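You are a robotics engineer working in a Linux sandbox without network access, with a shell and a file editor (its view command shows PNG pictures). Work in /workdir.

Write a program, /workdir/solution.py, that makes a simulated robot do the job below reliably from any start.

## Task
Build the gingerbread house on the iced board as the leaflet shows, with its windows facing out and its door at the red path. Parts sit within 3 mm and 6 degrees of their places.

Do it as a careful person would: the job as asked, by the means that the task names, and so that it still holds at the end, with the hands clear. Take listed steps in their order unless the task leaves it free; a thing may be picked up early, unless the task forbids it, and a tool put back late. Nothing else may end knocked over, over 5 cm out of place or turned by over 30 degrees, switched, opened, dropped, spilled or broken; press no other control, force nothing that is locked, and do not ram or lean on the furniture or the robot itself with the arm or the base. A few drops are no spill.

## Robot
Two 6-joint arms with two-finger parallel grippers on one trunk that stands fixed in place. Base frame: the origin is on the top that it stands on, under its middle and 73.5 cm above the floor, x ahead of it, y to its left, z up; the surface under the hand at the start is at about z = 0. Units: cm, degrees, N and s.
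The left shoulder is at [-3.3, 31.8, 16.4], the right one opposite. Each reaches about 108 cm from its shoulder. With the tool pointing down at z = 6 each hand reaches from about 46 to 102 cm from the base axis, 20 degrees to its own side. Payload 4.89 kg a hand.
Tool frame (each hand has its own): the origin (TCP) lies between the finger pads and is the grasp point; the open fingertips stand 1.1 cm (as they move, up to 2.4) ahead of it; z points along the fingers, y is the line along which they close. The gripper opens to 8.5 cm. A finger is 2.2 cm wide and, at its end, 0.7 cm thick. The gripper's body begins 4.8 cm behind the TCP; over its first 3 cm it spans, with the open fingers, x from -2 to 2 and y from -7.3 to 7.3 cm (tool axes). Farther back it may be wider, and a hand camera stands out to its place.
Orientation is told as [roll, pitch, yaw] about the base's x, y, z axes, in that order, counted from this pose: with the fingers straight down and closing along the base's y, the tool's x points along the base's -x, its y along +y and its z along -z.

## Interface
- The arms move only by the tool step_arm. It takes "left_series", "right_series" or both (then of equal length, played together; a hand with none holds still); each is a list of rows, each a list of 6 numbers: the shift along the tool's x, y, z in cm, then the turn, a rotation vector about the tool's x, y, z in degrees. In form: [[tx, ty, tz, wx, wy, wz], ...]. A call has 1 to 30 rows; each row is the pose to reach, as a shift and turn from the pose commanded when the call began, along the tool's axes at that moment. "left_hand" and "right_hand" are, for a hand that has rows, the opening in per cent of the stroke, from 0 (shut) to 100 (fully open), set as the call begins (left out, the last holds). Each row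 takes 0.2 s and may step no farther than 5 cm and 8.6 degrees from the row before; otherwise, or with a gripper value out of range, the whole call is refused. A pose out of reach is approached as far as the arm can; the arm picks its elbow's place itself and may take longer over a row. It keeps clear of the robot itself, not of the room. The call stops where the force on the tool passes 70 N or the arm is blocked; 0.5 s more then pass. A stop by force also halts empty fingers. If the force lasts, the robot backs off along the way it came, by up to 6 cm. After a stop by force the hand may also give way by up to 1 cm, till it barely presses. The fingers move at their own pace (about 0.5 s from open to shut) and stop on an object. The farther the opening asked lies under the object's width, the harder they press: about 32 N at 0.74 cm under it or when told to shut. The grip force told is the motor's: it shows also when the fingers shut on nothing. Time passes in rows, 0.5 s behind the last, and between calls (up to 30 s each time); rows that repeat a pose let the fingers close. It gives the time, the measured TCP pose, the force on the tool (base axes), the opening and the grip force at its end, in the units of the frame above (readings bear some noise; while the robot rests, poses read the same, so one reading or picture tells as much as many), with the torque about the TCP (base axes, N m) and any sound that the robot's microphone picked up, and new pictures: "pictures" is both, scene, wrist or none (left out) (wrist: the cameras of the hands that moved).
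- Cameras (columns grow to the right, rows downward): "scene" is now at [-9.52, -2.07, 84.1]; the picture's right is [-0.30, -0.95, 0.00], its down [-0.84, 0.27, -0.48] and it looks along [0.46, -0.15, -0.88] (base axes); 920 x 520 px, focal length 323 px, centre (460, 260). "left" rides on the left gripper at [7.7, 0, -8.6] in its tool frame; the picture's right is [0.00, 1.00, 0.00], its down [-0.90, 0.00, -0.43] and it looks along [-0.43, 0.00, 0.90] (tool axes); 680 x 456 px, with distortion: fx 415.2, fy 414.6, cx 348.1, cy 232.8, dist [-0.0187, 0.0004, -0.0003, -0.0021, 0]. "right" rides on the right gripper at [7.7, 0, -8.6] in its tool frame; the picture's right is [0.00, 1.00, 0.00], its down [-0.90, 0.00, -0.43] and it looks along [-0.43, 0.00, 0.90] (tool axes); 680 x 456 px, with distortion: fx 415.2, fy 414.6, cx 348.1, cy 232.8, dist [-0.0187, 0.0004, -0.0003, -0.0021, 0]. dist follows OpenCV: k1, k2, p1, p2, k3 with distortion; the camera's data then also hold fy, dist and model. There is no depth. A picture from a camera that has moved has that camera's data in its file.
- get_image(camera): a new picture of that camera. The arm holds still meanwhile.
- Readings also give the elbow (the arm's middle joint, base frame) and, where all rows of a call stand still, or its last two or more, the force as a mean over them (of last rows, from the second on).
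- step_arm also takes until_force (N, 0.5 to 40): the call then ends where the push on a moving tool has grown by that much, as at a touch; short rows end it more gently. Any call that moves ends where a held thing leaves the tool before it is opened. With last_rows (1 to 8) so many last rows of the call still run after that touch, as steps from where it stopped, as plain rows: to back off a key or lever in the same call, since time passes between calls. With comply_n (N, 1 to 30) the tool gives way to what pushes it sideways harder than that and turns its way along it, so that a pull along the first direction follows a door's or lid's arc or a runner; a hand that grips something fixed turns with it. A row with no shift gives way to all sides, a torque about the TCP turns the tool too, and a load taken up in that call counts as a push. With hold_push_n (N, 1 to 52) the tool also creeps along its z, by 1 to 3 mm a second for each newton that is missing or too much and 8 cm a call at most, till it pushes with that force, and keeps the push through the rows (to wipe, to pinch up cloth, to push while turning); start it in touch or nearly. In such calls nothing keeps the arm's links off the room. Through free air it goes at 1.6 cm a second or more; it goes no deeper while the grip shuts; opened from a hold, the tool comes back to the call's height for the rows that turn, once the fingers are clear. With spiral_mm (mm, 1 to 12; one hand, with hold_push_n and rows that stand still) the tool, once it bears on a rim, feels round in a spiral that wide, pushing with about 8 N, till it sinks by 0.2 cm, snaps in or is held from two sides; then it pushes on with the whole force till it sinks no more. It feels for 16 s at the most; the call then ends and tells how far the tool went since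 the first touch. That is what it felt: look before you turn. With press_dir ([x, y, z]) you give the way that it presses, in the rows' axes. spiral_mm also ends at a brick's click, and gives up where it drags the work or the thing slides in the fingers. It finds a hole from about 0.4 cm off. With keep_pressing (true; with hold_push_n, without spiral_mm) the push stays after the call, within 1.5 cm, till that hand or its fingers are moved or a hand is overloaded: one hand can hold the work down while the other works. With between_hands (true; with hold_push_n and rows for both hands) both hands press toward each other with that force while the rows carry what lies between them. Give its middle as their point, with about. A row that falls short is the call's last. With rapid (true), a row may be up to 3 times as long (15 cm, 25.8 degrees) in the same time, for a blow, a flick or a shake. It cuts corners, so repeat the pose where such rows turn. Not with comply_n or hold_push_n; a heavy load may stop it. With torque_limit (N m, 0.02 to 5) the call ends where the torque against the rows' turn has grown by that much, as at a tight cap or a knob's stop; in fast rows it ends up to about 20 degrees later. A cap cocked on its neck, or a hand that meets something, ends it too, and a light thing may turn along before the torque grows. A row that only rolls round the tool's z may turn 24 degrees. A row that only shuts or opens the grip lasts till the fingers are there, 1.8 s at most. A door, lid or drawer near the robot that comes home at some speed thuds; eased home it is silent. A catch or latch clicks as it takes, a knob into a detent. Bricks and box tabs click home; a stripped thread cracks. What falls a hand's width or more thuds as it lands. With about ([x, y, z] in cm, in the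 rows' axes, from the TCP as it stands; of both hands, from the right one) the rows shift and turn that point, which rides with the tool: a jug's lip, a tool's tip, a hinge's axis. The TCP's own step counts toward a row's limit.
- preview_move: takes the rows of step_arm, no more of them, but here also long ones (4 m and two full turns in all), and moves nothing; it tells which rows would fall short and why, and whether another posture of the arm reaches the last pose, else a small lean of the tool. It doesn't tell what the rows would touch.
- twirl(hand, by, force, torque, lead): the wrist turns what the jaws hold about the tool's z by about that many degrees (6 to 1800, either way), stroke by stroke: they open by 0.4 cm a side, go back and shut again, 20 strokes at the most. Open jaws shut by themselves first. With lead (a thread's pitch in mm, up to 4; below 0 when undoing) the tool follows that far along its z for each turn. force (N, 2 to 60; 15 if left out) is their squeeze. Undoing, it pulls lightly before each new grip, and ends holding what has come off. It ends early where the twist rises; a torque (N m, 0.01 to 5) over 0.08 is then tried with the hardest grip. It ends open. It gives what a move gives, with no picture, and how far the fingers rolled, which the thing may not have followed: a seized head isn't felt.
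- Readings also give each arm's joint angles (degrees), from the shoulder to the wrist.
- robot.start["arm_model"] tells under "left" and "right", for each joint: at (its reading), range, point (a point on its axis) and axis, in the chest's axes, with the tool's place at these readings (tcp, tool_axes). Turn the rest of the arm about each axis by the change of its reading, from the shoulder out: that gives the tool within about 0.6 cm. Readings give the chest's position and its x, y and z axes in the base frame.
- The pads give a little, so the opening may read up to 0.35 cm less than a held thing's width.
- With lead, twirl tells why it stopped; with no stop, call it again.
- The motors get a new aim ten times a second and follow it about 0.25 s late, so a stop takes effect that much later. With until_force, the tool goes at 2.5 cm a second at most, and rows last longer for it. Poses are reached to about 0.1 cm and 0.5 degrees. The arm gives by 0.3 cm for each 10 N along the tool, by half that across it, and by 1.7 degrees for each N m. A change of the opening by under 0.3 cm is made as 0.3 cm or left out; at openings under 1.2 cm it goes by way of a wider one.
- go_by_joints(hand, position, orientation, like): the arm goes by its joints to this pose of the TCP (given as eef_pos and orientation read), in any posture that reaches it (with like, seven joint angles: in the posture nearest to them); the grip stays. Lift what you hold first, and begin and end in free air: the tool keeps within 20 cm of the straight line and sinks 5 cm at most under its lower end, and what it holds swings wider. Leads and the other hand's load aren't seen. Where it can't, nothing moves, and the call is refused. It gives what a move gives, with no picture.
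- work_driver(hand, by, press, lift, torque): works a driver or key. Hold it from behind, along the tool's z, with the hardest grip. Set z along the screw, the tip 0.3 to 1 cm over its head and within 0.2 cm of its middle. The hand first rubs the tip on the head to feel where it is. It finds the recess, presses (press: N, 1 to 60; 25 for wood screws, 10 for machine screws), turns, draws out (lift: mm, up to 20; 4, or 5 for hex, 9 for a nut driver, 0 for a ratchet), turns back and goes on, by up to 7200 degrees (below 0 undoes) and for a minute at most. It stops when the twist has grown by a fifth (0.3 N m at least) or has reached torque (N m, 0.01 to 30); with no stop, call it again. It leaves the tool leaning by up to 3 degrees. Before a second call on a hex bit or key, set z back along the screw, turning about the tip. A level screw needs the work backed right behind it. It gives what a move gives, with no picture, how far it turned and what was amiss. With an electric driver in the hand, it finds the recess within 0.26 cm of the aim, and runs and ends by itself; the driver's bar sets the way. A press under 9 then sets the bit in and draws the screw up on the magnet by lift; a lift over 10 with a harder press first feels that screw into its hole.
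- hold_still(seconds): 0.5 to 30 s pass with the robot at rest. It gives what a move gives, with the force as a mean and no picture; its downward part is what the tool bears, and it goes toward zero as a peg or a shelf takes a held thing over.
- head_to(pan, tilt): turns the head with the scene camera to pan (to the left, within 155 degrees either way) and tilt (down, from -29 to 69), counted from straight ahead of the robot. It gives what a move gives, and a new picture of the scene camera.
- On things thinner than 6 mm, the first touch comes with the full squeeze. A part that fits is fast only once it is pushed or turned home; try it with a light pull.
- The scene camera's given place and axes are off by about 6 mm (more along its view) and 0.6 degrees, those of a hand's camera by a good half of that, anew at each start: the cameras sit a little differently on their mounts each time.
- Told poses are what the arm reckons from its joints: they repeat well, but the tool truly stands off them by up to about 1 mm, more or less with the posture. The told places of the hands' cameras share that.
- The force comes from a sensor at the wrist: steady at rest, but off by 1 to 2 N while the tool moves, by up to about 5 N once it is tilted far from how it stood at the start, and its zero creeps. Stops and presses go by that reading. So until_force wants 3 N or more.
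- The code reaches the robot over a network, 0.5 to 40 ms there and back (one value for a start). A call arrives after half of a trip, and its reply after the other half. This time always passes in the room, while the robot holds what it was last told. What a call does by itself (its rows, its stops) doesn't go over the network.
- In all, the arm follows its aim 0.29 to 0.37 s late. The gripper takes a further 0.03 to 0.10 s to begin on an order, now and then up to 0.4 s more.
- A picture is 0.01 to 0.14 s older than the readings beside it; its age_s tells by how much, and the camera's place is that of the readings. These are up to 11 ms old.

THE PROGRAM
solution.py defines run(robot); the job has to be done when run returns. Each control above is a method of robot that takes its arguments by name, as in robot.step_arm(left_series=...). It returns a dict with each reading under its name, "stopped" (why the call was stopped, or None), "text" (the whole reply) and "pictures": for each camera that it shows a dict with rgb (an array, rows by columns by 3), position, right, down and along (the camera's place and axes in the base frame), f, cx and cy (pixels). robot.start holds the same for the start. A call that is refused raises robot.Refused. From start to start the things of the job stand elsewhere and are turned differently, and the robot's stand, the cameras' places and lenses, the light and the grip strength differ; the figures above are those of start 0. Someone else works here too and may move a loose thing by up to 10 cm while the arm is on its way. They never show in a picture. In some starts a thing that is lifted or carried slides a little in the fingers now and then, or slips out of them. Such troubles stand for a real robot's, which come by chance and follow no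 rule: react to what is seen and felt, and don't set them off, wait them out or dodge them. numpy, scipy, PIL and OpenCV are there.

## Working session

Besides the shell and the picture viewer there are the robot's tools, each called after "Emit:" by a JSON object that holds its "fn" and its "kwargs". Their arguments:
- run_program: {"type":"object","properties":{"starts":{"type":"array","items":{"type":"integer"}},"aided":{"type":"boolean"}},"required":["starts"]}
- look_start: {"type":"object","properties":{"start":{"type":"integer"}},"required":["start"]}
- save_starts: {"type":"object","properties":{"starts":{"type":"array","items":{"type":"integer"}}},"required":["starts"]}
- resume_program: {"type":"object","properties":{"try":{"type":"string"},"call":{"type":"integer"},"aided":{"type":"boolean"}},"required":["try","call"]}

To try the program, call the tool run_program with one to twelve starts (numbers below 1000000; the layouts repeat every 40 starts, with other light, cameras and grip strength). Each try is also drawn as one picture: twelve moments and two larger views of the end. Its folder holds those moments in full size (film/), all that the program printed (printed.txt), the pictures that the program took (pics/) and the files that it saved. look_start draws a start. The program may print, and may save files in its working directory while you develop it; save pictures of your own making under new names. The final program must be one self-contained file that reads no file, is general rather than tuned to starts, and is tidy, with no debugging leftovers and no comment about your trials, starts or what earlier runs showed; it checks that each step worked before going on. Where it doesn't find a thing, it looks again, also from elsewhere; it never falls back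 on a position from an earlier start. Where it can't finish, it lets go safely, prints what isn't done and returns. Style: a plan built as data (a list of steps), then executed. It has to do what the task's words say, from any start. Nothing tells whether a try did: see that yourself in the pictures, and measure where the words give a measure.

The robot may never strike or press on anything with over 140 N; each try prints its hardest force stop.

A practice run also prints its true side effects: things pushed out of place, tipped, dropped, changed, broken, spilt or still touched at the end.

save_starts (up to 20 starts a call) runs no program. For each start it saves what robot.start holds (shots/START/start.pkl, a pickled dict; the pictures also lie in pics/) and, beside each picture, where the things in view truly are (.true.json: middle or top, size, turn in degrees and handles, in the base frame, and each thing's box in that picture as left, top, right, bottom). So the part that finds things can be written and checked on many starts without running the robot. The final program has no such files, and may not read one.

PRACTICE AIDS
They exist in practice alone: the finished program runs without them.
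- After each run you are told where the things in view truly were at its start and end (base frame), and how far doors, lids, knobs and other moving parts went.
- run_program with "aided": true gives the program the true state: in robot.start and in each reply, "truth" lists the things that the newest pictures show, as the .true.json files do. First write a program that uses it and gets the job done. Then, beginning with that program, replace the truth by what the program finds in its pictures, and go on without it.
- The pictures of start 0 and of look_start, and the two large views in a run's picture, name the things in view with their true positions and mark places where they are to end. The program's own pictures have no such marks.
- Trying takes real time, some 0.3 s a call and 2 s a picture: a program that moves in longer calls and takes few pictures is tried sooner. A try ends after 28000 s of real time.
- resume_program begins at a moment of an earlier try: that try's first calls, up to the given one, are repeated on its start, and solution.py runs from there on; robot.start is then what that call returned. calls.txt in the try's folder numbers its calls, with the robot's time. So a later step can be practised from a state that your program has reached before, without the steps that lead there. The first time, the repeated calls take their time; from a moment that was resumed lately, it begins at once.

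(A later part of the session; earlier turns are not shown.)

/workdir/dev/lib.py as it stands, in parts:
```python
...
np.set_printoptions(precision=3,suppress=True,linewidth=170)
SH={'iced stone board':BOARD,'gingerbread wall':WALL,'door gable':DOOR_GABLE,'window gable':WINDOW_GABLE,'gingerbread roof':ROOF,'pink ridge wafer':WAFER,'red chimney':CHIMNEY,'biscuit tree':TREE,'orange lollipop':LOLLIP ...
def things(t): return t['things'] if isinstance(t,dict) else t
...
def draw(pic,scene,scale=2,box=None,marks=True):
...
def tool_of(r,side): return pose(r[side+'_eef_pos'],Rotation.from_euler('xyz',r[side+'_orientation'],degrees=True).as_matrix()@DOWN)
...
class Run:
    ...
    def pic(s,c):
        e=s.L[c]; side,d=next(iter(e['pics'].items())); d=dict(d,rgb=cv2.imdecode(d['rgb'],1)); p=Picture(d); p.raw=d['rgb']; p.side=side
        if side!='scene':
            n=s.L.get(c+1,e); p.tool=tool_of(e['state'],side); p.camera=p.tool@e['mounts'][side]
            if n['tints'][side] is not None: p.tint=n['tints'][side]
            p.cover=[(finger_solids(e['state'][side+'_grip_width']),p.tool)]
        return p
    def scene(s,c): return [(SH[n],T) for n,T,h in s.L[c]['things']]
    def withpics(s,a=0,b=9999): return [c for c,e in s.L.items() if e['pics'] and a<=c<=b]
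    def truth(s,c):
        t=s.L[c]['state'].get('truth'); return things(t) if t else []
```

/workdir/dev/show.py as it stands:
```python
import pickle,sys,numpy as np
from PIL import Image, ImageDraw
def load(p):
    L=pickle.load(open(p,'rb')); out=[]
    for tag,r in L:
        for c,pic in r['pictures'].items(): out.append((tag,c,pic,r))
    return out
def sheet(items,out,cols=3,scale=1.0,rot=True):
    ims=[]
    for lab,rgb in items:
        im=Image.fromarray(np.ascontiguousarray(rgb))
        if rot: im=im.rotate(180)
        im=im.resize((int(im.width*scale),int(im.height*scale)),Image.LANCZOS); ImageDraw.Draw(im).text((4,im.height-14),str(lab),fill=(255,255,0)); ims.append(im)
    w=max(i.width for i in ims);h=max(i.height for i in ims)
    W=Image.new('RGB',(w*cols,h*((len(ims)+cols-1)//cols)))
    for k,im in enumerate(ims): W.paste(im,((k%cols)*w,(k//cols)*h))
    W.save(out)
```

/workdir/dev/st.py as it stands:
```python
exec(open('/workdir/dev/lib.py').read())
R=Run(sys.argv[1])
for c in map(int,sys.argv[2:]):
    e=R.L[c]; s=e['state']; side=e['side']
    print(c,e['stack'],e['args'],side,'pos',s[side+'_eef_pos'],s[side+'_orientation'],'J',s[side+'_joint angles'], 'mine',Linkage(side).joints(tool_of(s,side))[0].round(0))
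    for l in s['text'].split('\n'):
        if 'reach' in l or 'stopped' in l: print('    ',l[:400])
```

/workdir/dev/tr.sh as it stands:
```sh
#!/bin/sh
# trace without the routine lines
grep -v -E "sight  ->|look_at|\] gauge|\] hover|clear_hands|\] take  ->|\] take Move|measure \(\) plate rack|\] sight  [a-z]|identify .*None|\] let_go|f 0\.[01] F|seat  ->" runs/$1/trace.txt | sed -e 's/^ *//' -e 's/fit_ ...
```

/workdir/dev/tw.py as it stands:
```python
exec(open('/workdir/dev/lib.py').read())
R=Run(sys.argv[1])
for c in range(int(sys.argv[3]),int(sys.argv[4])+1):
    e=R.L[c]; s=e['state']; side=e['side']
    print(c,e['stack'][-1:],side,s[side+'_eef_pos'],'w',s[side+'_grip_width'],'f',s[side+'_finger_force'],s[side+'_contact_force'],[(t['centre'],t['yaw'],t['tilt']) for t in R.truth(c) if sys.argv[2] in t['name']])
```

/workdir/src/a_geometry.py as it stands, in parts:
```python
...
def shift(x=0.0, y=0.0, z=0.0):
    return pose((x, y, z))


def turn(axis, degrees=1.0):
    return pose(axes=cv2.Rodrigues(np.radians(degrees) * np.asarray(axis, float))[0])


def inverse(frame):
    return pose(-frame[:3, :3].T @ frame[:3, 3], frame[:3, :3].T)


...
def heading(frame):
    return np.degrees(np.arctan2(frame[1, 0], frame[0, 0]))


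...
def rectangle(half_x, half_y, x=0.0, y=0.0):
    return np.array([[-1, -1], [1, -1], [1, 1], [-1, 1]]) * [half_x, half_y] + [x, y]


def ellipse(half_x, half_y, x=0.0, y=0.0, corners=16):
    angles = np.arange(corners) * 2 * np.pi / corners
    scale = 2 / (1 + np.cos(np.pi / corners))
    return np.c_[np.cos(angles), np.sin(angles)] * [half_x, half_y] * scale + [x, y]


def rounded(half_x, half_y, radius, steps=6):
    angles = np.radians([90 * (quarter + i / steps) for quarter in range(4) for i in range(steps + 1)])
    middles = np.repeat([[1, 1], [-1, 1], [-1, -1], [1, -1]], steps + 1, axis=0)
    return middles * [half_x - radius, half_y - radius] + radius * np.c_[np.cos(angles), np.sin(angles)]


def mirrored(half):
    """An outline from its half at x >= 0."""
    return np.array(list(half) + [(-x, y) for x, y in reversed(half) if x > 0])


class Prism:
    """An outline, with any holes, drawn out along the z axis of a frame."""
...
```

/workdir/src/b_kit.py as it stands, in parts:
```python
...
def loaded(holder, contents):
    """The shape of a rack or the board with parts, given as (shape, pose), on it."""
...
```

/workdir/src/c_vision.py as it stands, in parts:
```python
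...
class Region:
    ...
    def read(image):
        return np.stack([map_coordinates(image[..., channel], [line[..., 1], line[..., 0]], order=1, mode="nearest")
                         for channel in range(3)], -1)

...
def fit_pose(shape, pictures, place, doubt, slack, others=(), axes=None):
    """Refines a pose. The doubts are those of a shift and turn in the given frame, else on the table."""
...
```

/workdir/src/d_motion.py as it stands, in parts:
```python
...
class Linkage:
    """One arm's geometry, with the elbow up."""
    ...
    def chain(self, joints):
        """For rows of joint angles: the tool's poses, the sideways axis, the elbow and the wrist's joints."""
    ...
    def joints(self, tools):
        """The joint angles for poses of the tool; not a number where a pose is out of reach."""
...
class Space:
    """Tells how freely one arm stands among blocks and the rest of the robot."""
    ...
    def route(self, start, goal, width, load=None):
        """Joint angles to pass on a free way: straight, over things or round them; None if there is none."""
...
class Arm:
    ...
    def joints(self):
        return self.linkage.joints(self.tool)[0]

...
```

View /tmp/a.png

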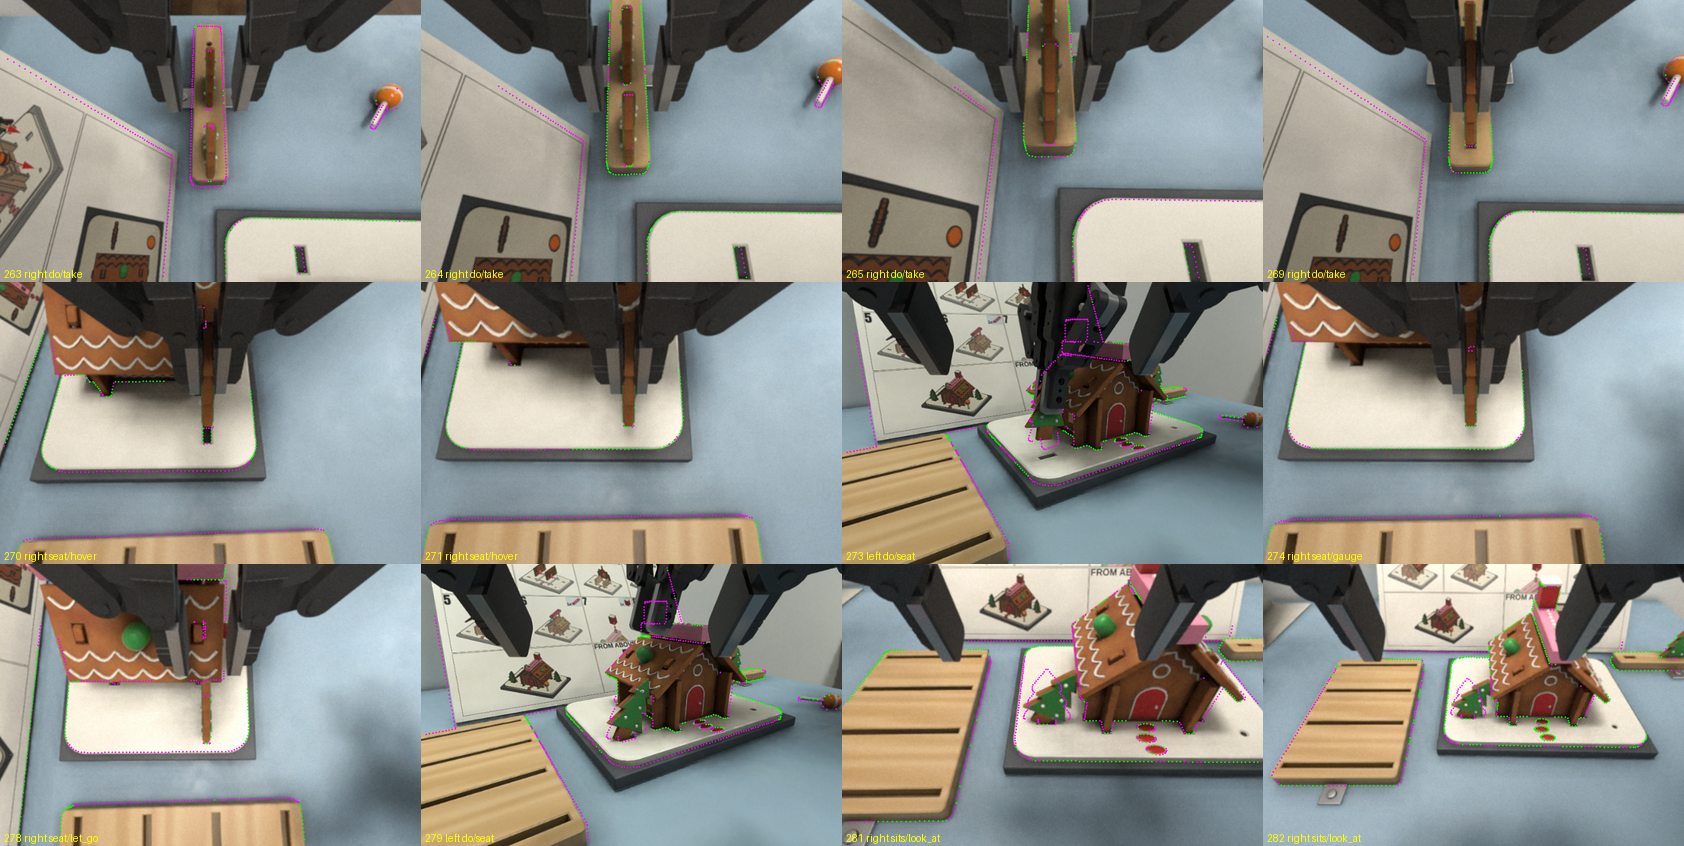

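```bash
cd /workdir && grep -E "board ->" runs/014_start1/trace.txt | sed 's/^ *//; s/measure ()//; s/iced stone//' | awk '{print $1,$5,$6,$7}' | head -48 | column -c 200; python - <<'EOF'
exec(open('/workdir/dev/lib.py').read())
R=Run('014_start1'); ims=[]
for c in (208,211):
    c=R.withpics(c)[0]; p=R.pic(c); sc=R.scene(c)
    B=[T for s,T in sc if s is BOARD][0]; Tt=shift(35.0,-11.0,0)@turn(Z,-90)
    sc=[(s,Tt@inverse(B)@T if h=='iced stone board' or s is BOARD else T) for (s,T),(n,_,h) in zip(sc,R.L[c]['things'])]
    ims.append((str(c),draw(p,sc,2.5)[::-1,::-1][250:1000,100:1400]))
    break
sheet(ims,'/tmp/a.png',1,1,False)
EOF
```

```text
bash: column: command not found
```

View /tmp/a.png

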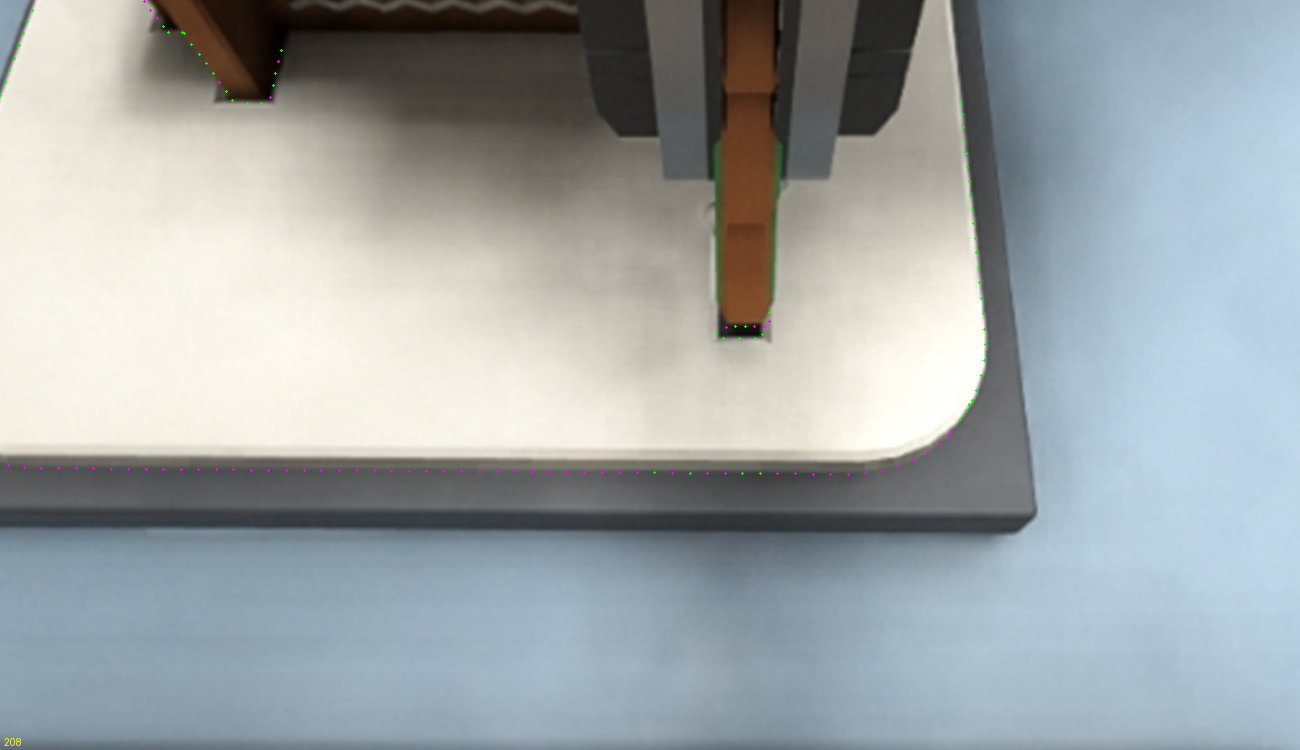

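```bash
cd /workdir && cat > dev/bm.py <<'EOF'
exec(open('/workdir/dev/lib.py').read())
def board(zs,d,dh,mode='dark'):
    half=.37+dh
    quarter=[(3.6-half,4+half),(3.6-half,5.845+dh),(3.6+half,5.845+dh),(3.6+half,4+half),(5.5+dh,4+half),(5.5+dh,4-half),(3.6+half,4-half)]
    grooves=mirrored(quarter+[(x,-y) for x,y in reversed(quarter)])
    holes=[grooves,rectangle(3.6-half,4-half),rectangle(.855+dh,half,-9,-4.5),rectangle(.855+dh,half,9,3),ellipse(.26+dh,.26+dh,8.5,-5.8,8)]
    L=[rounded(11.8+d,8.3+d,2),*holes]
    s=[Prism("dark",[rectangle(12.5,9)],0,FLOOR,sharp=False),Prism("white",L,zs,2.08)]
    if zs>FLOOR: s.append(Prism(mode,L,FLOOR,zs,sharp=False))
    return replace(BOARD,solids=s+BOARD.solids[-3:])
data=[]
for run in ('014_start1','014_start10','014_start4','013_start11'):
    R=Run(run); D=[]
    tb=[t for c in R.L for t in R.truth(c) if 'board' in t['name']][0]
    for c in R.withpics():
        e=R.L[c]
        if e['stack'][-1:]!=['hover']: continue
        Bp=[T for n,T,h in e['things'] if n=='iced stone board'][0]
        if np.linalg.norm(tool_of(e['state'],e['side'])[:2,3]-Bp[:2,3])>15: continue
        key=len([1 for n,T,h in e['things'] if h=='iced stone board'])
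        if sum(k==key for k,*_ in D)>=2: continue
        D.append((key,R.pic(c),Bp,[(SH[n],inverse(Bp)@T) for n,T,h in e['things'] if h=='iced stone board'],[(SH[n].solids,T) for n,T,h in e['things'] if h!='iced stone board' and n!='iced stone board']))
    data.append((run,tb,D[1::2]))
for par in eval(sys.argv[1]):
    B=board(*par); out=''; allv=[]
    for run,tb,D in data:
        V=[]
        for k,p,Bp,parts,oth in D:
            T0=shift(*tb['centre'][:2])@turn(Z,heading(Bp))
            Q,f=fit_pose(loaded(B,parts),[p],T0,(.4,.4,.06,.2,.2,3),.5,oth); V.append([*(Q[:3,3]-T0[:3,3]),heading(Q),f.share])
        V=np.array(V); allv.append(np.r_[V[:,:4].std(0),np.abs(V[:,:2]-np.median(V[:,:2],0)).max(),V[:,4].mean()])
        if len(sys.argv)>2: print(run,'\n',V.T.round(2))
    print(par,np.mean(allv,0).round(3),flush=True)
EOF
python dev/bm.py "[(1.4,0,0),(1.9,0,0),(1.98,0,0),(1.98,0.04,0),(1.98,0,.04),(1.98,0,-.03),(2.06,0,0),(2.06,0.04,0.03),(1.98,0,0,None)]"
```

```text
(1.4, 0, 0) [0.026 0.039 0.018 0.121 0.087 0.814]
(1.9, 0, 0) [0.033 0.049 0.021 0.146 0.126 0.826]
(1.98, 0, 0) [0.032 0.043 0.018 0.149 0.117 0.862]
(1.98, 0.04, 0) [0.038 0.04  0.029 0.168 0.099 0.835]
(1.98, 0, 0.04) [0.031 0.041 0.017 0.15  0.113 0.866]
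(1.98, 0, -0.03) [0.032 0.047 0.018 0.146 0.118 0.799]
(2.06, 0, 0) [0.035 0.051 0.023 0.146 0.125 0.891]
(2.06, 0.04, 0.03) [0.035 0.042 0.038 0.173 0.102 0.86 ]
(1.98, 0, 0, None) [0.031 0.037 0.02  0.109 0.086 0.882]
```

```bash
cd /workdir && python dev/bm.py "[(1.4,0,0),(2.06,0,0),(2.02,0,0.03,None)]" v; grep -E "board ->" runs/014_start1/trace.txt | sed 's/^ *//; s/measure ()//; s/iced stone board ->//' | tr -s ' ' | awk '{printf "%s %s %s | ", $1,$3,$4} NR%4==0{print ""}' | head -14
```

```text
014_start1 
 [[  0.03   0.02   0.02   0.01  -0.01   0.01  -0.01  -0.     0.02   0.01  -0.  ]
 [  0.01  -0.03   0.01  -0.     0.01  -0.04   0.02   0.06  -0.01  -0.02   0.04]
 [ -0.07  -0.02   0.01   0.01   0.01  -0.01   0.01   0.01   0.01   0.01  -0.01]
 [-89.93 -89.87 -89.99 -90.07 -90.04 -89.98 -90.03 -90.07 -89.8  -90.   -89.99]
 [  0.74   0.68   0.8    0.91   0.88   0.91   0.78   0.81   0.65   0.95   0.79]]
014_start10 
 [[ -0.05   0.01  -0.01  -0.02  -0.03  -0.12  -0.04  -0.04  -0.02  -0.01   0.02]
 [  0.02   0.01   0.1    0.12   0.07   0.05   0.02   0.03  -0.07   0.01  -0.02]
 [  0.    -0.    -0.01   0.02  -0.03  -0.01  -0.    -0.02  -0.01  -0.01   0.01]
 [-88.61 -88.41 -88.57 -88.5  -88.58 -89.23 -88.56 -88.64 -88.48 -88.54 -88.49]
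 [  0.87   0.62   0.79   0.87   0.86   0.73   0.79   0.84   0.75   0.94   0.85]]
014_start4 
 [[ -0.04  -0.06  -0.04  -0.03   0.03  -0.05  -0.01  -0.04  -0.04]
 [ -0.02  -0.05  -0.     0.01  -0.03  -0.01  -0.11  -0.    -0.15]
 [  0.01  -0.01   0.01   0.02   0.01  -0.01  -0.02  -0.01  -0.  ]
 [-91.17 -91.13 -91.13 -91.15 -91.34 -91.05 -91.31 -91.13 -91.11]
 [  0.85   0.71   0.8    0.91   0.89   0.91   0.78   0.8    0.79]]
013_start11 
 [[   0.07    0.04   -0.02    0.07    0.02    0.04   -0.02    0.05    0.03    0.06    0.06]
 [   0.02    0.02   -0.02   -0.04   -0.03    0.01   -0.03    0.03    0.02    0.01   -0.05]
 [  -0.02   -0.02    0.01   -0.04   -0.04    0.02   -0.05   -0.03   -0.02   -0.02    0.02]
 [-176.48 -176.38 -176.39 -176.35 -176.46 -176.42 -176.64 -176.47 -176.62 -176.28 -176.57]
 [   0.73    0.78    0.8     0.84    0.82    0.8     0.83    0.85    0.97    0.7     0.79]]
(1.4, 0, 0) [0.026 0.039 0.018 0.121 0.087 0.814]
014_start1 
 [[  0.03   0.06   0.02   0.01  -0.01   0.    -0.01  -0.    -0.01   0.13   0.05]
 [  0.02  -0.02   0.02   0.     0.01  -0.04   0.01   0.06  -0.    -0.12  -0.12]
 [ -0.08  -0.03   0.     0.01   0.01  -0.01   0.01   0.01   0.02   0.     0.06]
 [-89.94 -90.03 -90.   -90.06 -90.04 -89.98 -90.03 -90.03 -90.03 -90.9  -90.1 ]
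 [  0.99   0.86   0.88   0.94   0.92   0.94   0.87   0.87   0.96   0.73   0.73]]
014_start10 
 [[ -0.05   0.04  -0.01  -0.02  -0.03  -0.11  -0.04  -0.05  -0.01  -0.     0.05]
 [  0.03   0.     0.1    0.12   0.1    0.04   0.02   0.03   0.06  -0.19  -0.11]
 [ -0.01  -0.02   0.     0.03   0.    -0.     0.    -0.01  -0.01  -0.     0.06]
 [-88.61 -88.63 -88.57 -88.54 -88.56 -89.2  -88.56 -88.63 -88.45 -88.54 -88.59]
 [  1.     0.87   0.88   0.92   0.83   0.76   0.87   0.88   0.95   0.71   0.69]]
014_start4 
 [[ -0.04  -0.04  -0.04  -0.03   0.03  -0.05  -0.01  -0.04  -0.03]
 [ -0.02  -0.06   0.01   0.02  -0.01  -0.02  -0.11  -0.01  -0.03]
 [  0.01  -0.02   0.02   0.03   0.02  -0.    -0.01  -0.    -0.  ]
 [-91.16 -91.17 -91.13 -91.18 -91.26 -91.11 -91.3  -91.16 -91.1 ]
 [  0.97   0.89   0.91   0.95   0.91   0.89   0.87   0.88   0.98]]
013_start11 
 [[   0.08    0.04   -0.03    0.06    0.11    0.04   -0.02    0.05    0.03    0.04    0.01]
 [   0.02    0.03   -0.02   -0.04   -0.02    0.01   -0.03    0.02    0.01   -0.     -0.04]
 [  -0.02   -0.01    0.02   -0.03   -0.03    0.02   -0.05   -0.02   -0.02   -0.01    0.03]
 [-176.46 -176.39 -176.4  -176.36 -176.48 -176.42 -176.64 -176.42 -176.56 -176.41 -176.54]
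 [   0.99    0.95    0.9     0.86    0.95    0.86    0.91    0.93    0.97    0.94    0.84]]
(2.06, 0, 0) [0.035 0.051 0.023 0.146 0.125 0.891]
014_start1 
 [[  0.03   0.07   0.02   0.01  -0.01   0.01  -0.01  -0.     0.     0.01  -0.  ]
 [ -0.01  -0.01   0.01  -0.02   0.01  -0.04   0.02   0.07   0.01  -0.04   0.1 ]
 [ -0.05  -0.02   0.01   0.01   0.01  -0.01   0.01   0.01   0.02   0.01  -0.03]
 [-89.95 -90.05 -89.99 -90.06 -90.02 -89.98 -90.04 -90.11 -89.96 -89.99 -89.85]
 [  1.     0.85   0.86   0.93   0.93   0.92   0.84   0.81   0.91   0.98   0.82]]
014_start10 
 [[ -0.05   0.05  -0.01  -0.02  -0.03  -0.12  -0.04  -0.04  -0.01  -0.    -0.  ]
 [  0.01   0.01   0.09   0.11   0.06   0.05   0.03   0.03   0.07  -0.01   0.08]
 [  0.02  -0.01   0.     0.03  -0.02  -0.01   0.    -0.02  -0.01  -0.    -0.01]
 [-88.61 -88.64 -88.56 -88.5  -88.59 -89.23 -88.56 -88.63 -88.47 -88.56 -88.63]
 [  0.98   0.78   0.88   0.9    0.88   0.73   0.82   0.84   0.86   0.89   0.82]]
014_start4 
 [[ -0.04  -0.06  -0.04  -0.03   0.03  -0.04  -0.01  -0.05  -0.03]
 [ -0.03  -0.04  -0.01   0.    -0.02   0.    -0.11  -0.    -0.04]
 [  0.02  -0.01   0.02   0.03   0.03  -0.    -0.02  -0.01  -0.  ]
 [-91.16 -91.16 -91.12 -91.16 -91.33 -91.09 -91.31 -91.1  -91.12]
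 [  0.98   0.95   0.89   0.95   0.94   0.95   0.82   0.82   0.91]]
013_start11 
 [[   0.06    0.04   -0.01    0.07    0.11    0.04   -0.02    0.05    0.03    0.04    0.03]
 [   0.02    0.02   -0.02   -0.04   -0.02    0.01   -0.03    0.04    0.02    0.     -0.05]
 [   0.01   -0.02    0.01   -0.03   -0.01    0.02   -0.05   -0.03   -0.02   -0.01    0.03]
 [-176.45 -176.38 -176.41 -176.34 -176.44 -176.43 -176.64 -176.46 -176.62 -176.36 -176.54]
 [   0.98    0.94    0.88    0.85    0.92    0.82    0.88    0.87    0.97    0.91    0.92]]
(2.02, 0, 0.03, None) [0.029 0.034 0.018 0.109 0.088 0.891]
[37 <35.02,-11.00,-0.09 h-89.9 | [38 <35.03,-10.99,-0.08 h-89.9 | [40 <35.02,-11.02,-0.05 h-90.0 | [45 <34.99,-11.02,-0.05 h-89.9 | 
[51 <34.98,-10.99,-0.04 h-89.9 | [61 <35.08,-11.03,-0.03 h-90.1 | [62 <35.03,-11.03,-0.02 h-89.9 | [63 <34.88,-11.09,-0.26 h-89.8 | 
[69 <34.92,-11.05,-0.20 h-89.6 | [79 <35.01,-11.00,0.02 h-90.0 | [80 <35.02,-10.98,0.02 h-90.0 | [81 <34.89,-10.93,-0.08 h-89.8 | 
[88 <34.92,-10.92,-0.07 h-89.7 | [97 <35.02,-10.98,-0.01 h-90.0 | [98 <35.01,-11.00,0.01 h-90.0 | [100 <34.99,-11.00,-0.11 h-90.0 | 
[107 <34.99,-11.00,-0.11 h-90.1 | [118 <34.99,-10.96,0.01 h-90.0 | [119 <34.99,-10.98,0.01 h-90.0 | [121 <35.00,-10.98,-0.08 h-89.9 | 
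[126 <34.99,-10.99,-0.09 h-90.0 | [131 <35.00,-10.98,-0.09 h-90.0 | [136 <34.99,-10.97,-0.08 h-89.9 | [142 <35.01,-11.00,-0.10 h-90.0 | 
[153 <34.98,-10.98,-0.02 h-89.9 | [154 <35.00,-11.04,-0.02 h-90.0 | [155 <34.90,-11.02,-0.16 h-90.1 | [161 <34.97,-10.88,-0.07 h-90.2 | 
[172 <34.96,-10.97,0.00 h-90.0 | [173 <34.98,-10.99,0.01 h-90.0 | [174 <34.99,-10.96,-0.05 h-90.1 | [181 <34.97,-10.91,-0.06 h-90.1 | 
[190 <35.01,-10.95,0.00 h-90.1 | [191 <35.00,-10.93,0.01 h-90.1 | [192 <34.96,-10.94,-0.09 h-89.7 | [198 <34.95,-10.90,-0.04 h-89.6 | 
[207 <35.11,-11.05,-0.01 h-89.3 | [208 <34.99,-11.19,-0.01 h-90.0 | [210 <35.19,-11.36,-0.15 h-89.8 | [215 <35.20,-11.36,-0.15 h-89.8 | 
[220 <35.19,-11.35,-0.15 h-89.8 | [225 <35.20,-11.36,-0.16 h-89.8 | [230 <35.20,-11.37,-0.16 h-89.8 | [235 <35.19,-11.36,-0.15 h-89.8 | 
[240 <35.20,-11.36,-0.16 h-89.8 | [245 <35.20,-11.36,-0.16 h-89.8 | [250 <35.20,-11.36,-0.15 h-89.8 | [255 <35.19,-11.36,-0.15 h-89.8 | 
[265 <34.94,-10.89,-0.04 h-90.0 | [270 <34.94,-10.89,-0.04 h-90.0 | [275 <34.94,-10.90,-0.04 h-90.0 | [280 <34.94,-10.89,-0.04 h-90.0 | 
[285 <34.94,-10.89,-0.04 h-90.0 | [290 <34.94,-10.89,-0.04 h-90.0 | [295 <34.94,-10.89,-0.04 h-90.0 | [301 <34.94,-10.89,-0.04 h-90.0 | 
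```

```bash
cd /workdir && dev/tr.sh 014_start17 170 | sed -n '/\[422 /,/\[427 /p' | grep -v -E "Fit\(" | head; python dev/st.py 014_start17 422 423 424; python dev/tw.py 014_start6 roof 139 147 | cut -c1-170; dev/tr.sh 014_start6 170 | sed -n '/\[139 /,/\[147 /p' | grep -v -E "board ->" ; dev/tr.sh 014_start8 170 | sed -n '/\[36 /,/\[46 /p' | grep -v -E "Fit\(" | head -20; python dev/st.py 014_start8 43
```

```text
[422 963s] board -> <30.50,-10.86,-0.07 h-89.1 t1.0> 
[422 963s] biscuit tree -> None 
[422 963s] SETBACK in sits the tree is not on the board
[422 963s] choose left tree -> (Move(0.70 right biscuit tree <42.84,-35.95,0.36 h-90.4 t0.0> grasp<0.00,0.00,5.15 h180.0 t0.0> to<25.88,-1.95,1.49 h-89.1 t1.0>) True) 
[423 968s] SOUND heard: thud, thud, thud, thud
[423 968s] tree rack -> None 
[423 968s] biscuit tree -> None 
[424 969s] tree rack -> None 
[424 969s] biscuit tree -> None 
[425 972s] . right w 2.65 f 0.2 F [0.2, -0.4, 1.2] z 5.51 
422 ['do', 'sits', 'look_at'] {'right_hand': 100.0, 'pictures': 'wrist'} right pos [15.91, 3.53, 20.86] [0.2, -19.8, -29.8] J [71.2, 1.9, 0.0, 110.0, 108.2, 109.5, 101.6] mine [ 71.   2. 110. 108. 109. 102.]
423 ['do', 'take'] {'right_hand': 30.660377358490564, 'pictures': 'wrist'} right pos [42.77, -35.98, 13.14] [-0.1, -0.2, -90.3] J [-11.6, -11.5, 0.0, 133.3, 121.8, 90.3, 78.6] mine [-12. -11. 133. 122.  90.  79.]
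424 ['do', 'take'] {'pictures': 'wrist'} right pos [42.77, -35.99, 9.04] [0.1, 0.1, -90.7] J [-11.8, -7.0, 0.0, 137.3, 130.4, 89.9, 78.8] mine [-12.  -7. 137. 130.  90.  79.]
139 ['hover'] right [40.13, -7.69, 15.33] w 1.47 f 20.7 [-0.1, -0.4, -2.0] [([22.3, -28.8, 1.1], -138.0, 0), ([40.4, -8.9, 13.6], 88.0, 41)]
140 ['hover'] right [40.25, -9.67, 12.83] w 1.47 f 20.6 [-0.7, -0.5, -1.7] [([22.3, -28.8, 1.1], -138.0, 0), ([40.5, -10.9, 11.1], 88.0, 41)]
141 ['seat'] left [41.1, 17.15, 23.57] w 8.51 f 0.1 [-0.6, 3.1, -1.4] [([22.3, -28.8, 1.1], -138.0, 0), ([40.5, -10.9, 11.1], 88.0, 41)]
142 ['gauge'] right [40.25, -9.66, 12.83] w 1.47 f 21.2 [-0.6, -0.7, -1.6] [([22.3, -28.8, 1.1], -138.0, 0), ([40.5, -10.9, 11.2], 88.0, 41)]
143 ['seat'] right [40.35, -9.86, 12.71] w 1.47 f 21.1 [-0.2, -0.9, -1.7] [([22.3, -28.8, 1.1], -138.0, 0), ([40.7, -11.1, 11.0], 89.0, 40)]
144 ['lower'] right [40.35, -11.49, 11.0] w 1.47 f 20.5 [-0.5, 1.2, 1.5] [([22.3, -28.8, 1.1], -138.0, 0), ([40.6, -12.7, 9.3], 88.0, 42)]
145 ['let_go'] right [40.32, -11.48, 10.93] w 2.97 f 0.0 [0.0, -0.4, -0.9] [([22.3, -28.8, 1.1], -138.0, 0), ([40.6, -12.5, 9.2], 91.0, 41)]
146 ['let_go'] right [40.32, -6.63, 16.59] w 2.97 f 0.1 [-0.3, -0.4, -1.7] [([22.3, -28.8, 1.1], -138.0, 0), ([40.6, -12.5, 9.2], 90.0, 40)]
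147 ['seat'] left [41.1, 17.15, 23.57] w 8.51 f 0.0 [-0.8, 3.3, -1.6] [([22.3, -28.8, 1.1], -138.0, 0), ([40.6, -12.5, 9.2], 90.0, 40)]
[139 434s] TRUE [ 0.29 -0.02 -0.48] yaw 88.0 tilt 41 vs <40.67,-9.98,12.43 h88.4 t40.3>
[139 434s] fit_held -> ([ 0.05 -0.02 -0.07 0.76 0.35 -0.18] 0.88) 
[139 434s] Fit([ 0.01 0.01 -0.01 0.08 0.21 -0.13] share 0.83 n317) 
[140 435s] TRUE [ 0.27 -0.02 -0.48] yaw 88.0 tilt 41 vs <40.74,-11.97,9.94 h88.4 t40.6>
[140 435s] fit_held -> ([ 0.05 0. -0.12 0.97 0.67 0.02] 0.85) 
[140 435s] Fit([-0.02 -0.01 0.01 0.06 0.25 -0.1 ] share 0.88 n365) 
[140 435s] lookout -> <41.05,17.10,23.59 h90.0 t45.0> 
[141 440s] Fit([-0.03 -0.07 0.02 0.03 0.02 0.06] share 0.89 n191) 
[142 441s] TRUE [ 0.25 -0.09 -0.55] yaw 88.0 tilt 41 vs <40.74,-11.96,9.94 h88.4 t40.6>
[142 441s] fit_held -> ([ 0.08 -0. -0.23 0.57 1.33 -0.18] 0.74) 
[143 443s] TRUE [ 0.1 -0.05 -0.26] yaw 89.0 tilt 40 vs <40.79,-11.96,9.95 h89.1 t40.0>
[144 448s] . right w 1.47 f 20.5 F [-0.5, 1.2, 1.5] z 11.0 
[144 448s] TRUE [ 0.2 -0.06 -0.28] yaw 88.0 tilt 42 vs <40.79,-13.59,8.24 h89.1 t39.9>
[144 448s] lower right roof <40.75,-13.59,8.07 h88.8 t40.2> [0.02 0.65 0.76] .. -> 0.13 
[147 453s] Fit([-0.02 -0.07 0.02 0.05 0.04 0.08] share 0.84 n229) 
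[36 151s] wall -> <28.51,-13.49,0.42 h-90.0 t0.1> 
[37 154s] wall -> <28.51,-13.52,0.41 h-90.0 t0.2> 
[38 156s] . left w 2.65 f 0.2 F [-0.5, -0.1, 0.5] z 6.69 
[40 158s] . left w 0.48 f 29.8 F [-0.9, 0.0, 0.2] z 6.66 
[41 161s] TRUE [-0.01 -0. -0.01] yaw -90.0 tilt 0 vs <28.50,-13.52,3.59 h-90.3 t0.2>
[41 161s] fit_held -> ([-0.03 -0.06 -0.09 0.01 0.42 0. ] 0.84) 
[41 161s] seat left wall board <-3.60,0.00,1.40 h-90.0 t0.0> 0.70
[42 166s] TRUE [-0.06 -0. 0.01] yaw 178.0 tilt 0 vs <38.94,-33.39,6.61 h178.1 t0.2>
[42 166s] fit_held -> ([-0.03 -0.01 0.02 0.01 0.15 0.01] 0.93) 
[42 166s] board -> <38.77,-36.98,-0.04 h-92.2 t0.1> 
[43 167s] TRUE [-0. -0.06 -0.03] yaw 178.0 tilt 0 vs <38.90,-33.33,3.57 h177.6 t0.2>
[43 167s] fit_held -> ([-0.03 -0.01 0.02 0.02 0.15 0.01] 0.96) 
[43 167s] board -> <38.80,-36.95,-0.02 h-92.2 t0.1> 
[43 167s] lookout -> <39.13,-44.35,13.59 h-90.0 t45.0> 
[43 167s] SETBACK in seat found no free way for the right arm
[43 167s] seat left wall plate rack <0.02,-8.97,0.40 h0.1 t0.1> 1.20
[44 177s] TRUE [-0.01 0.01 0.03] yaw -90.0 tilt 0 vs <28.51,-13.53,6.03 h-90.3 t0.4>
[44 177s] fit_held -> ([-0.02 -0.07 -0.03 0.02 0.08 0. ] 0.91) 
[45 179s] TRUE [-0. -0.06 -0. ] yaw -90.0 tilt 1 vs <28.58,-13.51,3.10 h-89.8 t0.6>
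[45 179s] fit_held -> ([-0.03 -0.01 0.02 0.01 0.14 0.02] 0.86) 
43 ['do', 'seat', 'hover'] {'pictures': 'wrist'} left pos [38.95, -33.35, 9.82] [0.2, -0.1, -2.4] J [57.1, 51.1, 0.0, 52.3, 103.3, 90.2, 54.7] mine [ 57.  51.  52. 103.  90.  55.]
```

```bash
cd /workdir && python - <<'EOF'
exec(open('/workdir/dev/lib.py').read())
ims=[]
for run,cs in (('014_start17',(418,421,422,424)),('014_start6',(146,147)),('014_start8',(193,)),('014_start13',(144,145)),('014_start3',(63,))):
    R=Run(run)
    for c in cs:
        w=R.withpics(c)
        if not w: continue
        p=R.pic(w[0]); ims.append((f'{run} {w[0]}',p.raw[::-1,::-1]))
sheet(ims,'/tmp/a.png',3,.75,False)
EOF
```

```text
(no output)
```

View /tmp/a.png

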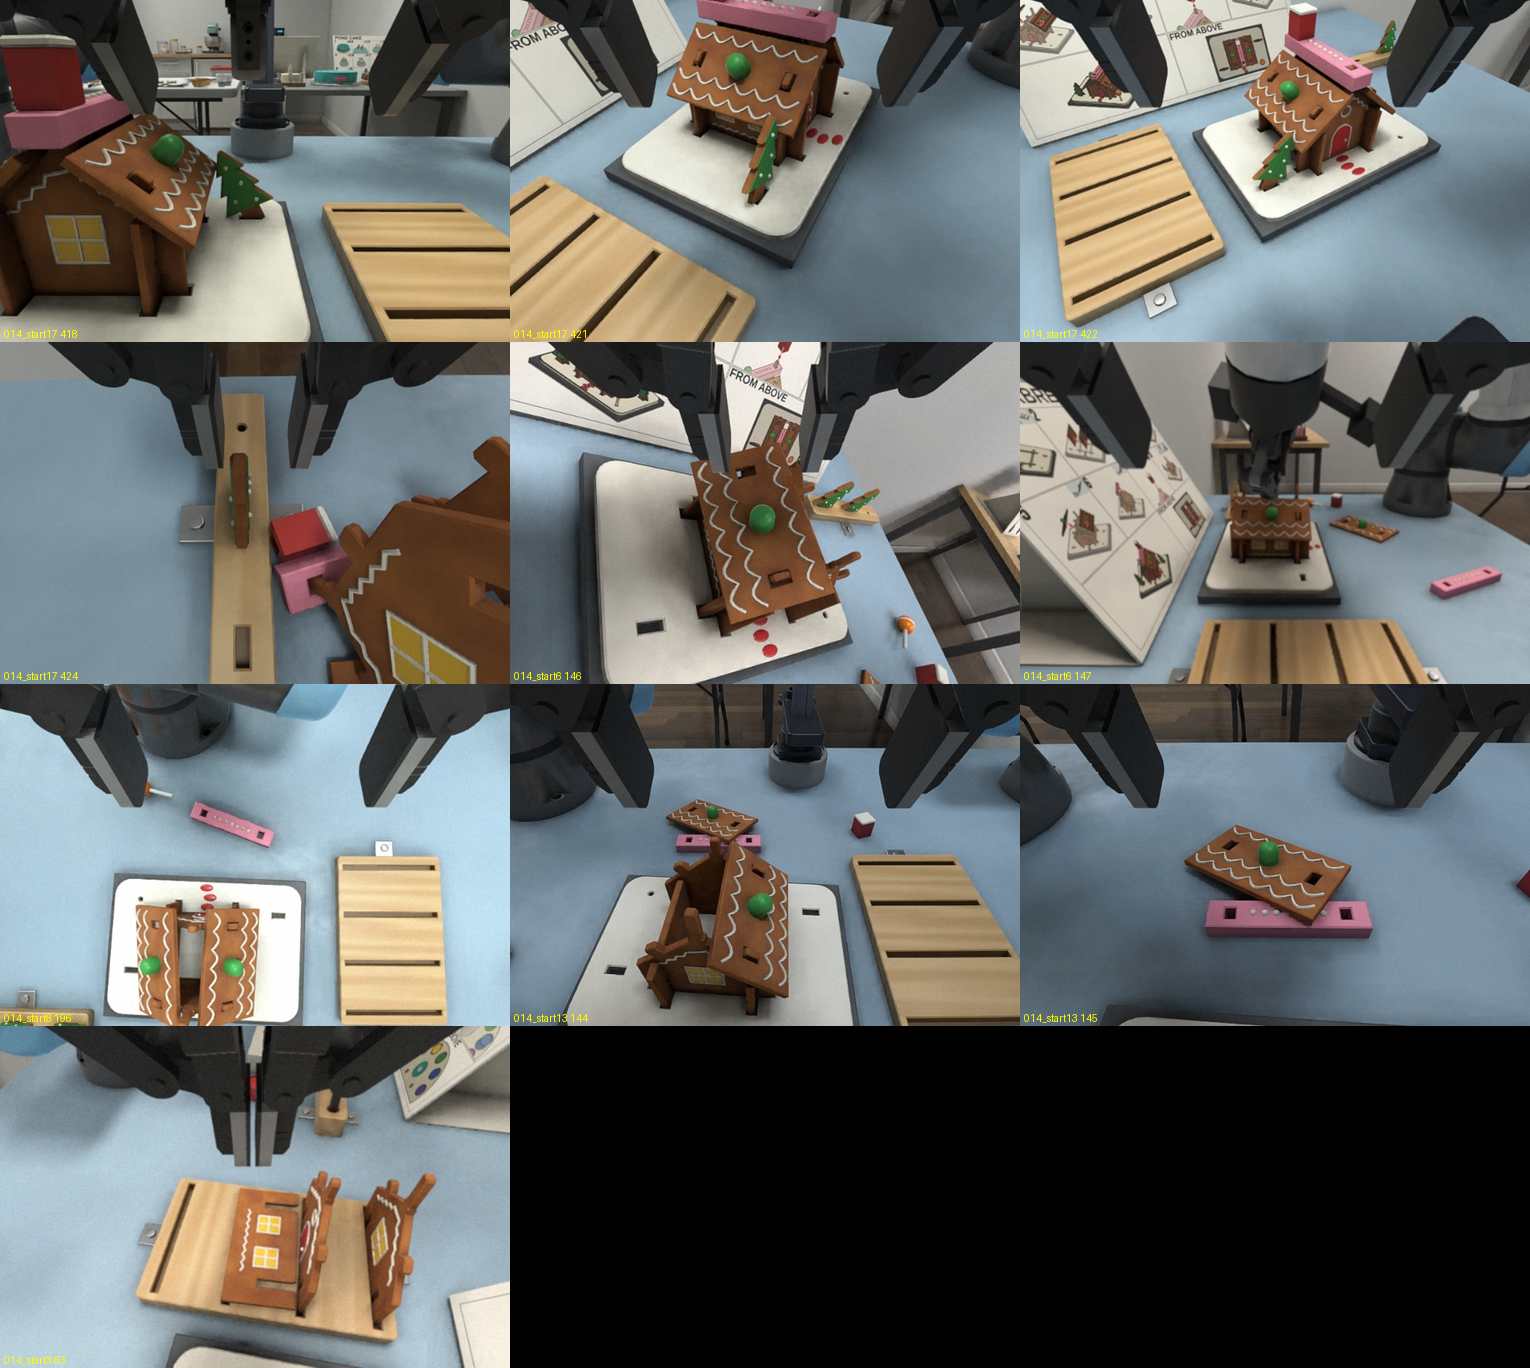

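```bash
cd /workdir && python - <<'EOF'
exec(open('/workdir/dev/lib.py').read())
for run in ('014_start1','014_start10','013_start11','014_start5'):
    R=Run(run); last={}
    for c in R.L:
        T=R.truth(c)
        if any('board' in t['name'] for t in T) and c>max(R.L)-12:
            for t in T: last[(t['name'],round(t['centre'][0]/3),round(t['centre'][1]/3))]=t
    print(run,[(k[0][-7:],t['centre'],t['tilt']) for k,t in last.items() if 'brush' not in k[0] and 'paint' not in k[0] and t['centre'][2]>1])
R=Run('014_start17'); L=Linkage('right'); a,b=[L.joints(tool_of(R.L[c]['state'],'right'))[0] for c in (422,423)]
blocks=[(lo,hi,T@f) for s,T in R.scene(422) for lo,hi,f in s.blocks]
S=Space(L,blocks,MAST); way=S.route(a,b,8.5); print([L.chain(q)[0][0][:3,3] for q in way])
for w in (8.5,2.6): print(w,[S.gap(np.linspace(p,q,60),w).min() for p,q in zip(way,way[1:])])
EOF
```

```text
014_start1 [('e board', [35.0, -11.0, 1.1], 0), ('ad wall', [35.0, -7.4, 4.4], 0), ('ad wall', [35.0, -14.6, 4.4], 0), ('r gable', [31.0, -11.0, 6.9], 0), ('w gable', [39.1, -11.0, 7.6], 0), ('ad roof', [35.0, -15.1, 8.9], 40), ('ad roof', [35.0, -6.8, 8.9], 40), ('e wafer', [35.0, -11.0, 11.7], 0), ('chimney', [39.0, -10.9, 13.9], 0), ('it tree', [38.1, -19.9, 4.7], 0), ('it tree', [30.5, -2.0, 4.7], 0), ('ollipop', [29.0, -19.2, 4.1], 8), ('leaflet', [57.8, -9.7, 13.3], 0)]
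014_start10 [('e board', [36.3, -11.6, 1.1], 0), ('ad wall', [36.2, -7.9, 4.4], 0), ('ad wall', [36.4, -15.1, 4.4], 0), ('r gable', [32.3, -11.6, 6.9], 0), ('w gable', [40.3, -11.4, 7.6], 0), ('ad roof', [36.3, -7.4, 8.9], 40), ('ad roof', [36.4, -15.6, 8.9], 40), ('e wafer', [36.3, -11.5, 11.7], 0), ('chimney', [40.3, -11.4, 13.9], 0), ('it tree', [39.5, -20.4, 4.7], 0), ('it tree', [31.5, -2.6, 4.7], 0), ('ollipop', [30.5, -19.5, 9.1], 6), ('leaflet', [57.8, -11.2, 13.3], 0), ('ollipop', [30.6, -19.9, 4.1], 8)]
013_start11 [('e board', [38.4, -12.9, 1.1], 0), ('ad wall', [42.0, -12.7, 4.4], 0), ('ad wall', [34.9, -13.2, 4.4], 0), ('r gable', [38.2, -9.0, 6.9], 0), ('w gable', [38.7, -16.9, 7.6], 0), ('ad roof', [42.6, -12.6, 8.9], 40), ('ad roof', [34.3, -13.3, 8.9], 40), ('e wafer', [38.4, -12.9, 11.7], 0), ('chimney', [38.6, -16.7, 13.9], 0), ('it tree', [29.7, -16.5, 4.7], 0), ('it tree', [47.1, -7.8, 4.7], 0), ('ollipop', [29.3, -7.6, 4.1], 8), ('leaflet', [62.9, -16.0, 13.3], 0)]
014_start5 [('e board', [35.4, -10.3, 1.1], 0), ('ad wall', [35.7, -6.6, 4.4], 0), ('ad wall', [35.0, -13.8, 4.4], 0), ('r gable', [31.4, -9.8, 6.9], 0), ('w gable', [39.4, -10.6, 7.6], 0), ('ad roof', [35.9, -6.1, 8.9], 40), ('ad roof', [35.0, -14.3, 8.9], 40), ('e wafer', [35.4, -10.2, 11.7], 0), ('chimney', [39.5, -10.7, 13.9], 0), ('it tree', [37.4, -19.6, 4.7], 0), ('it tree', [31.8, -0.8, 4.7], 0), ('ollipop', [55.0, -37.1, 1.2], 95), ('leaflet', [58.0, -11.9, 13.3], 0)]
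[array([15.91,  3.53, 20.86]), array([ 42.77, -35.98,  13.14])]
8.5 [np.float64(2.977358881053551)]
2.6 [np.float64(-0.03965957258588376)]
```

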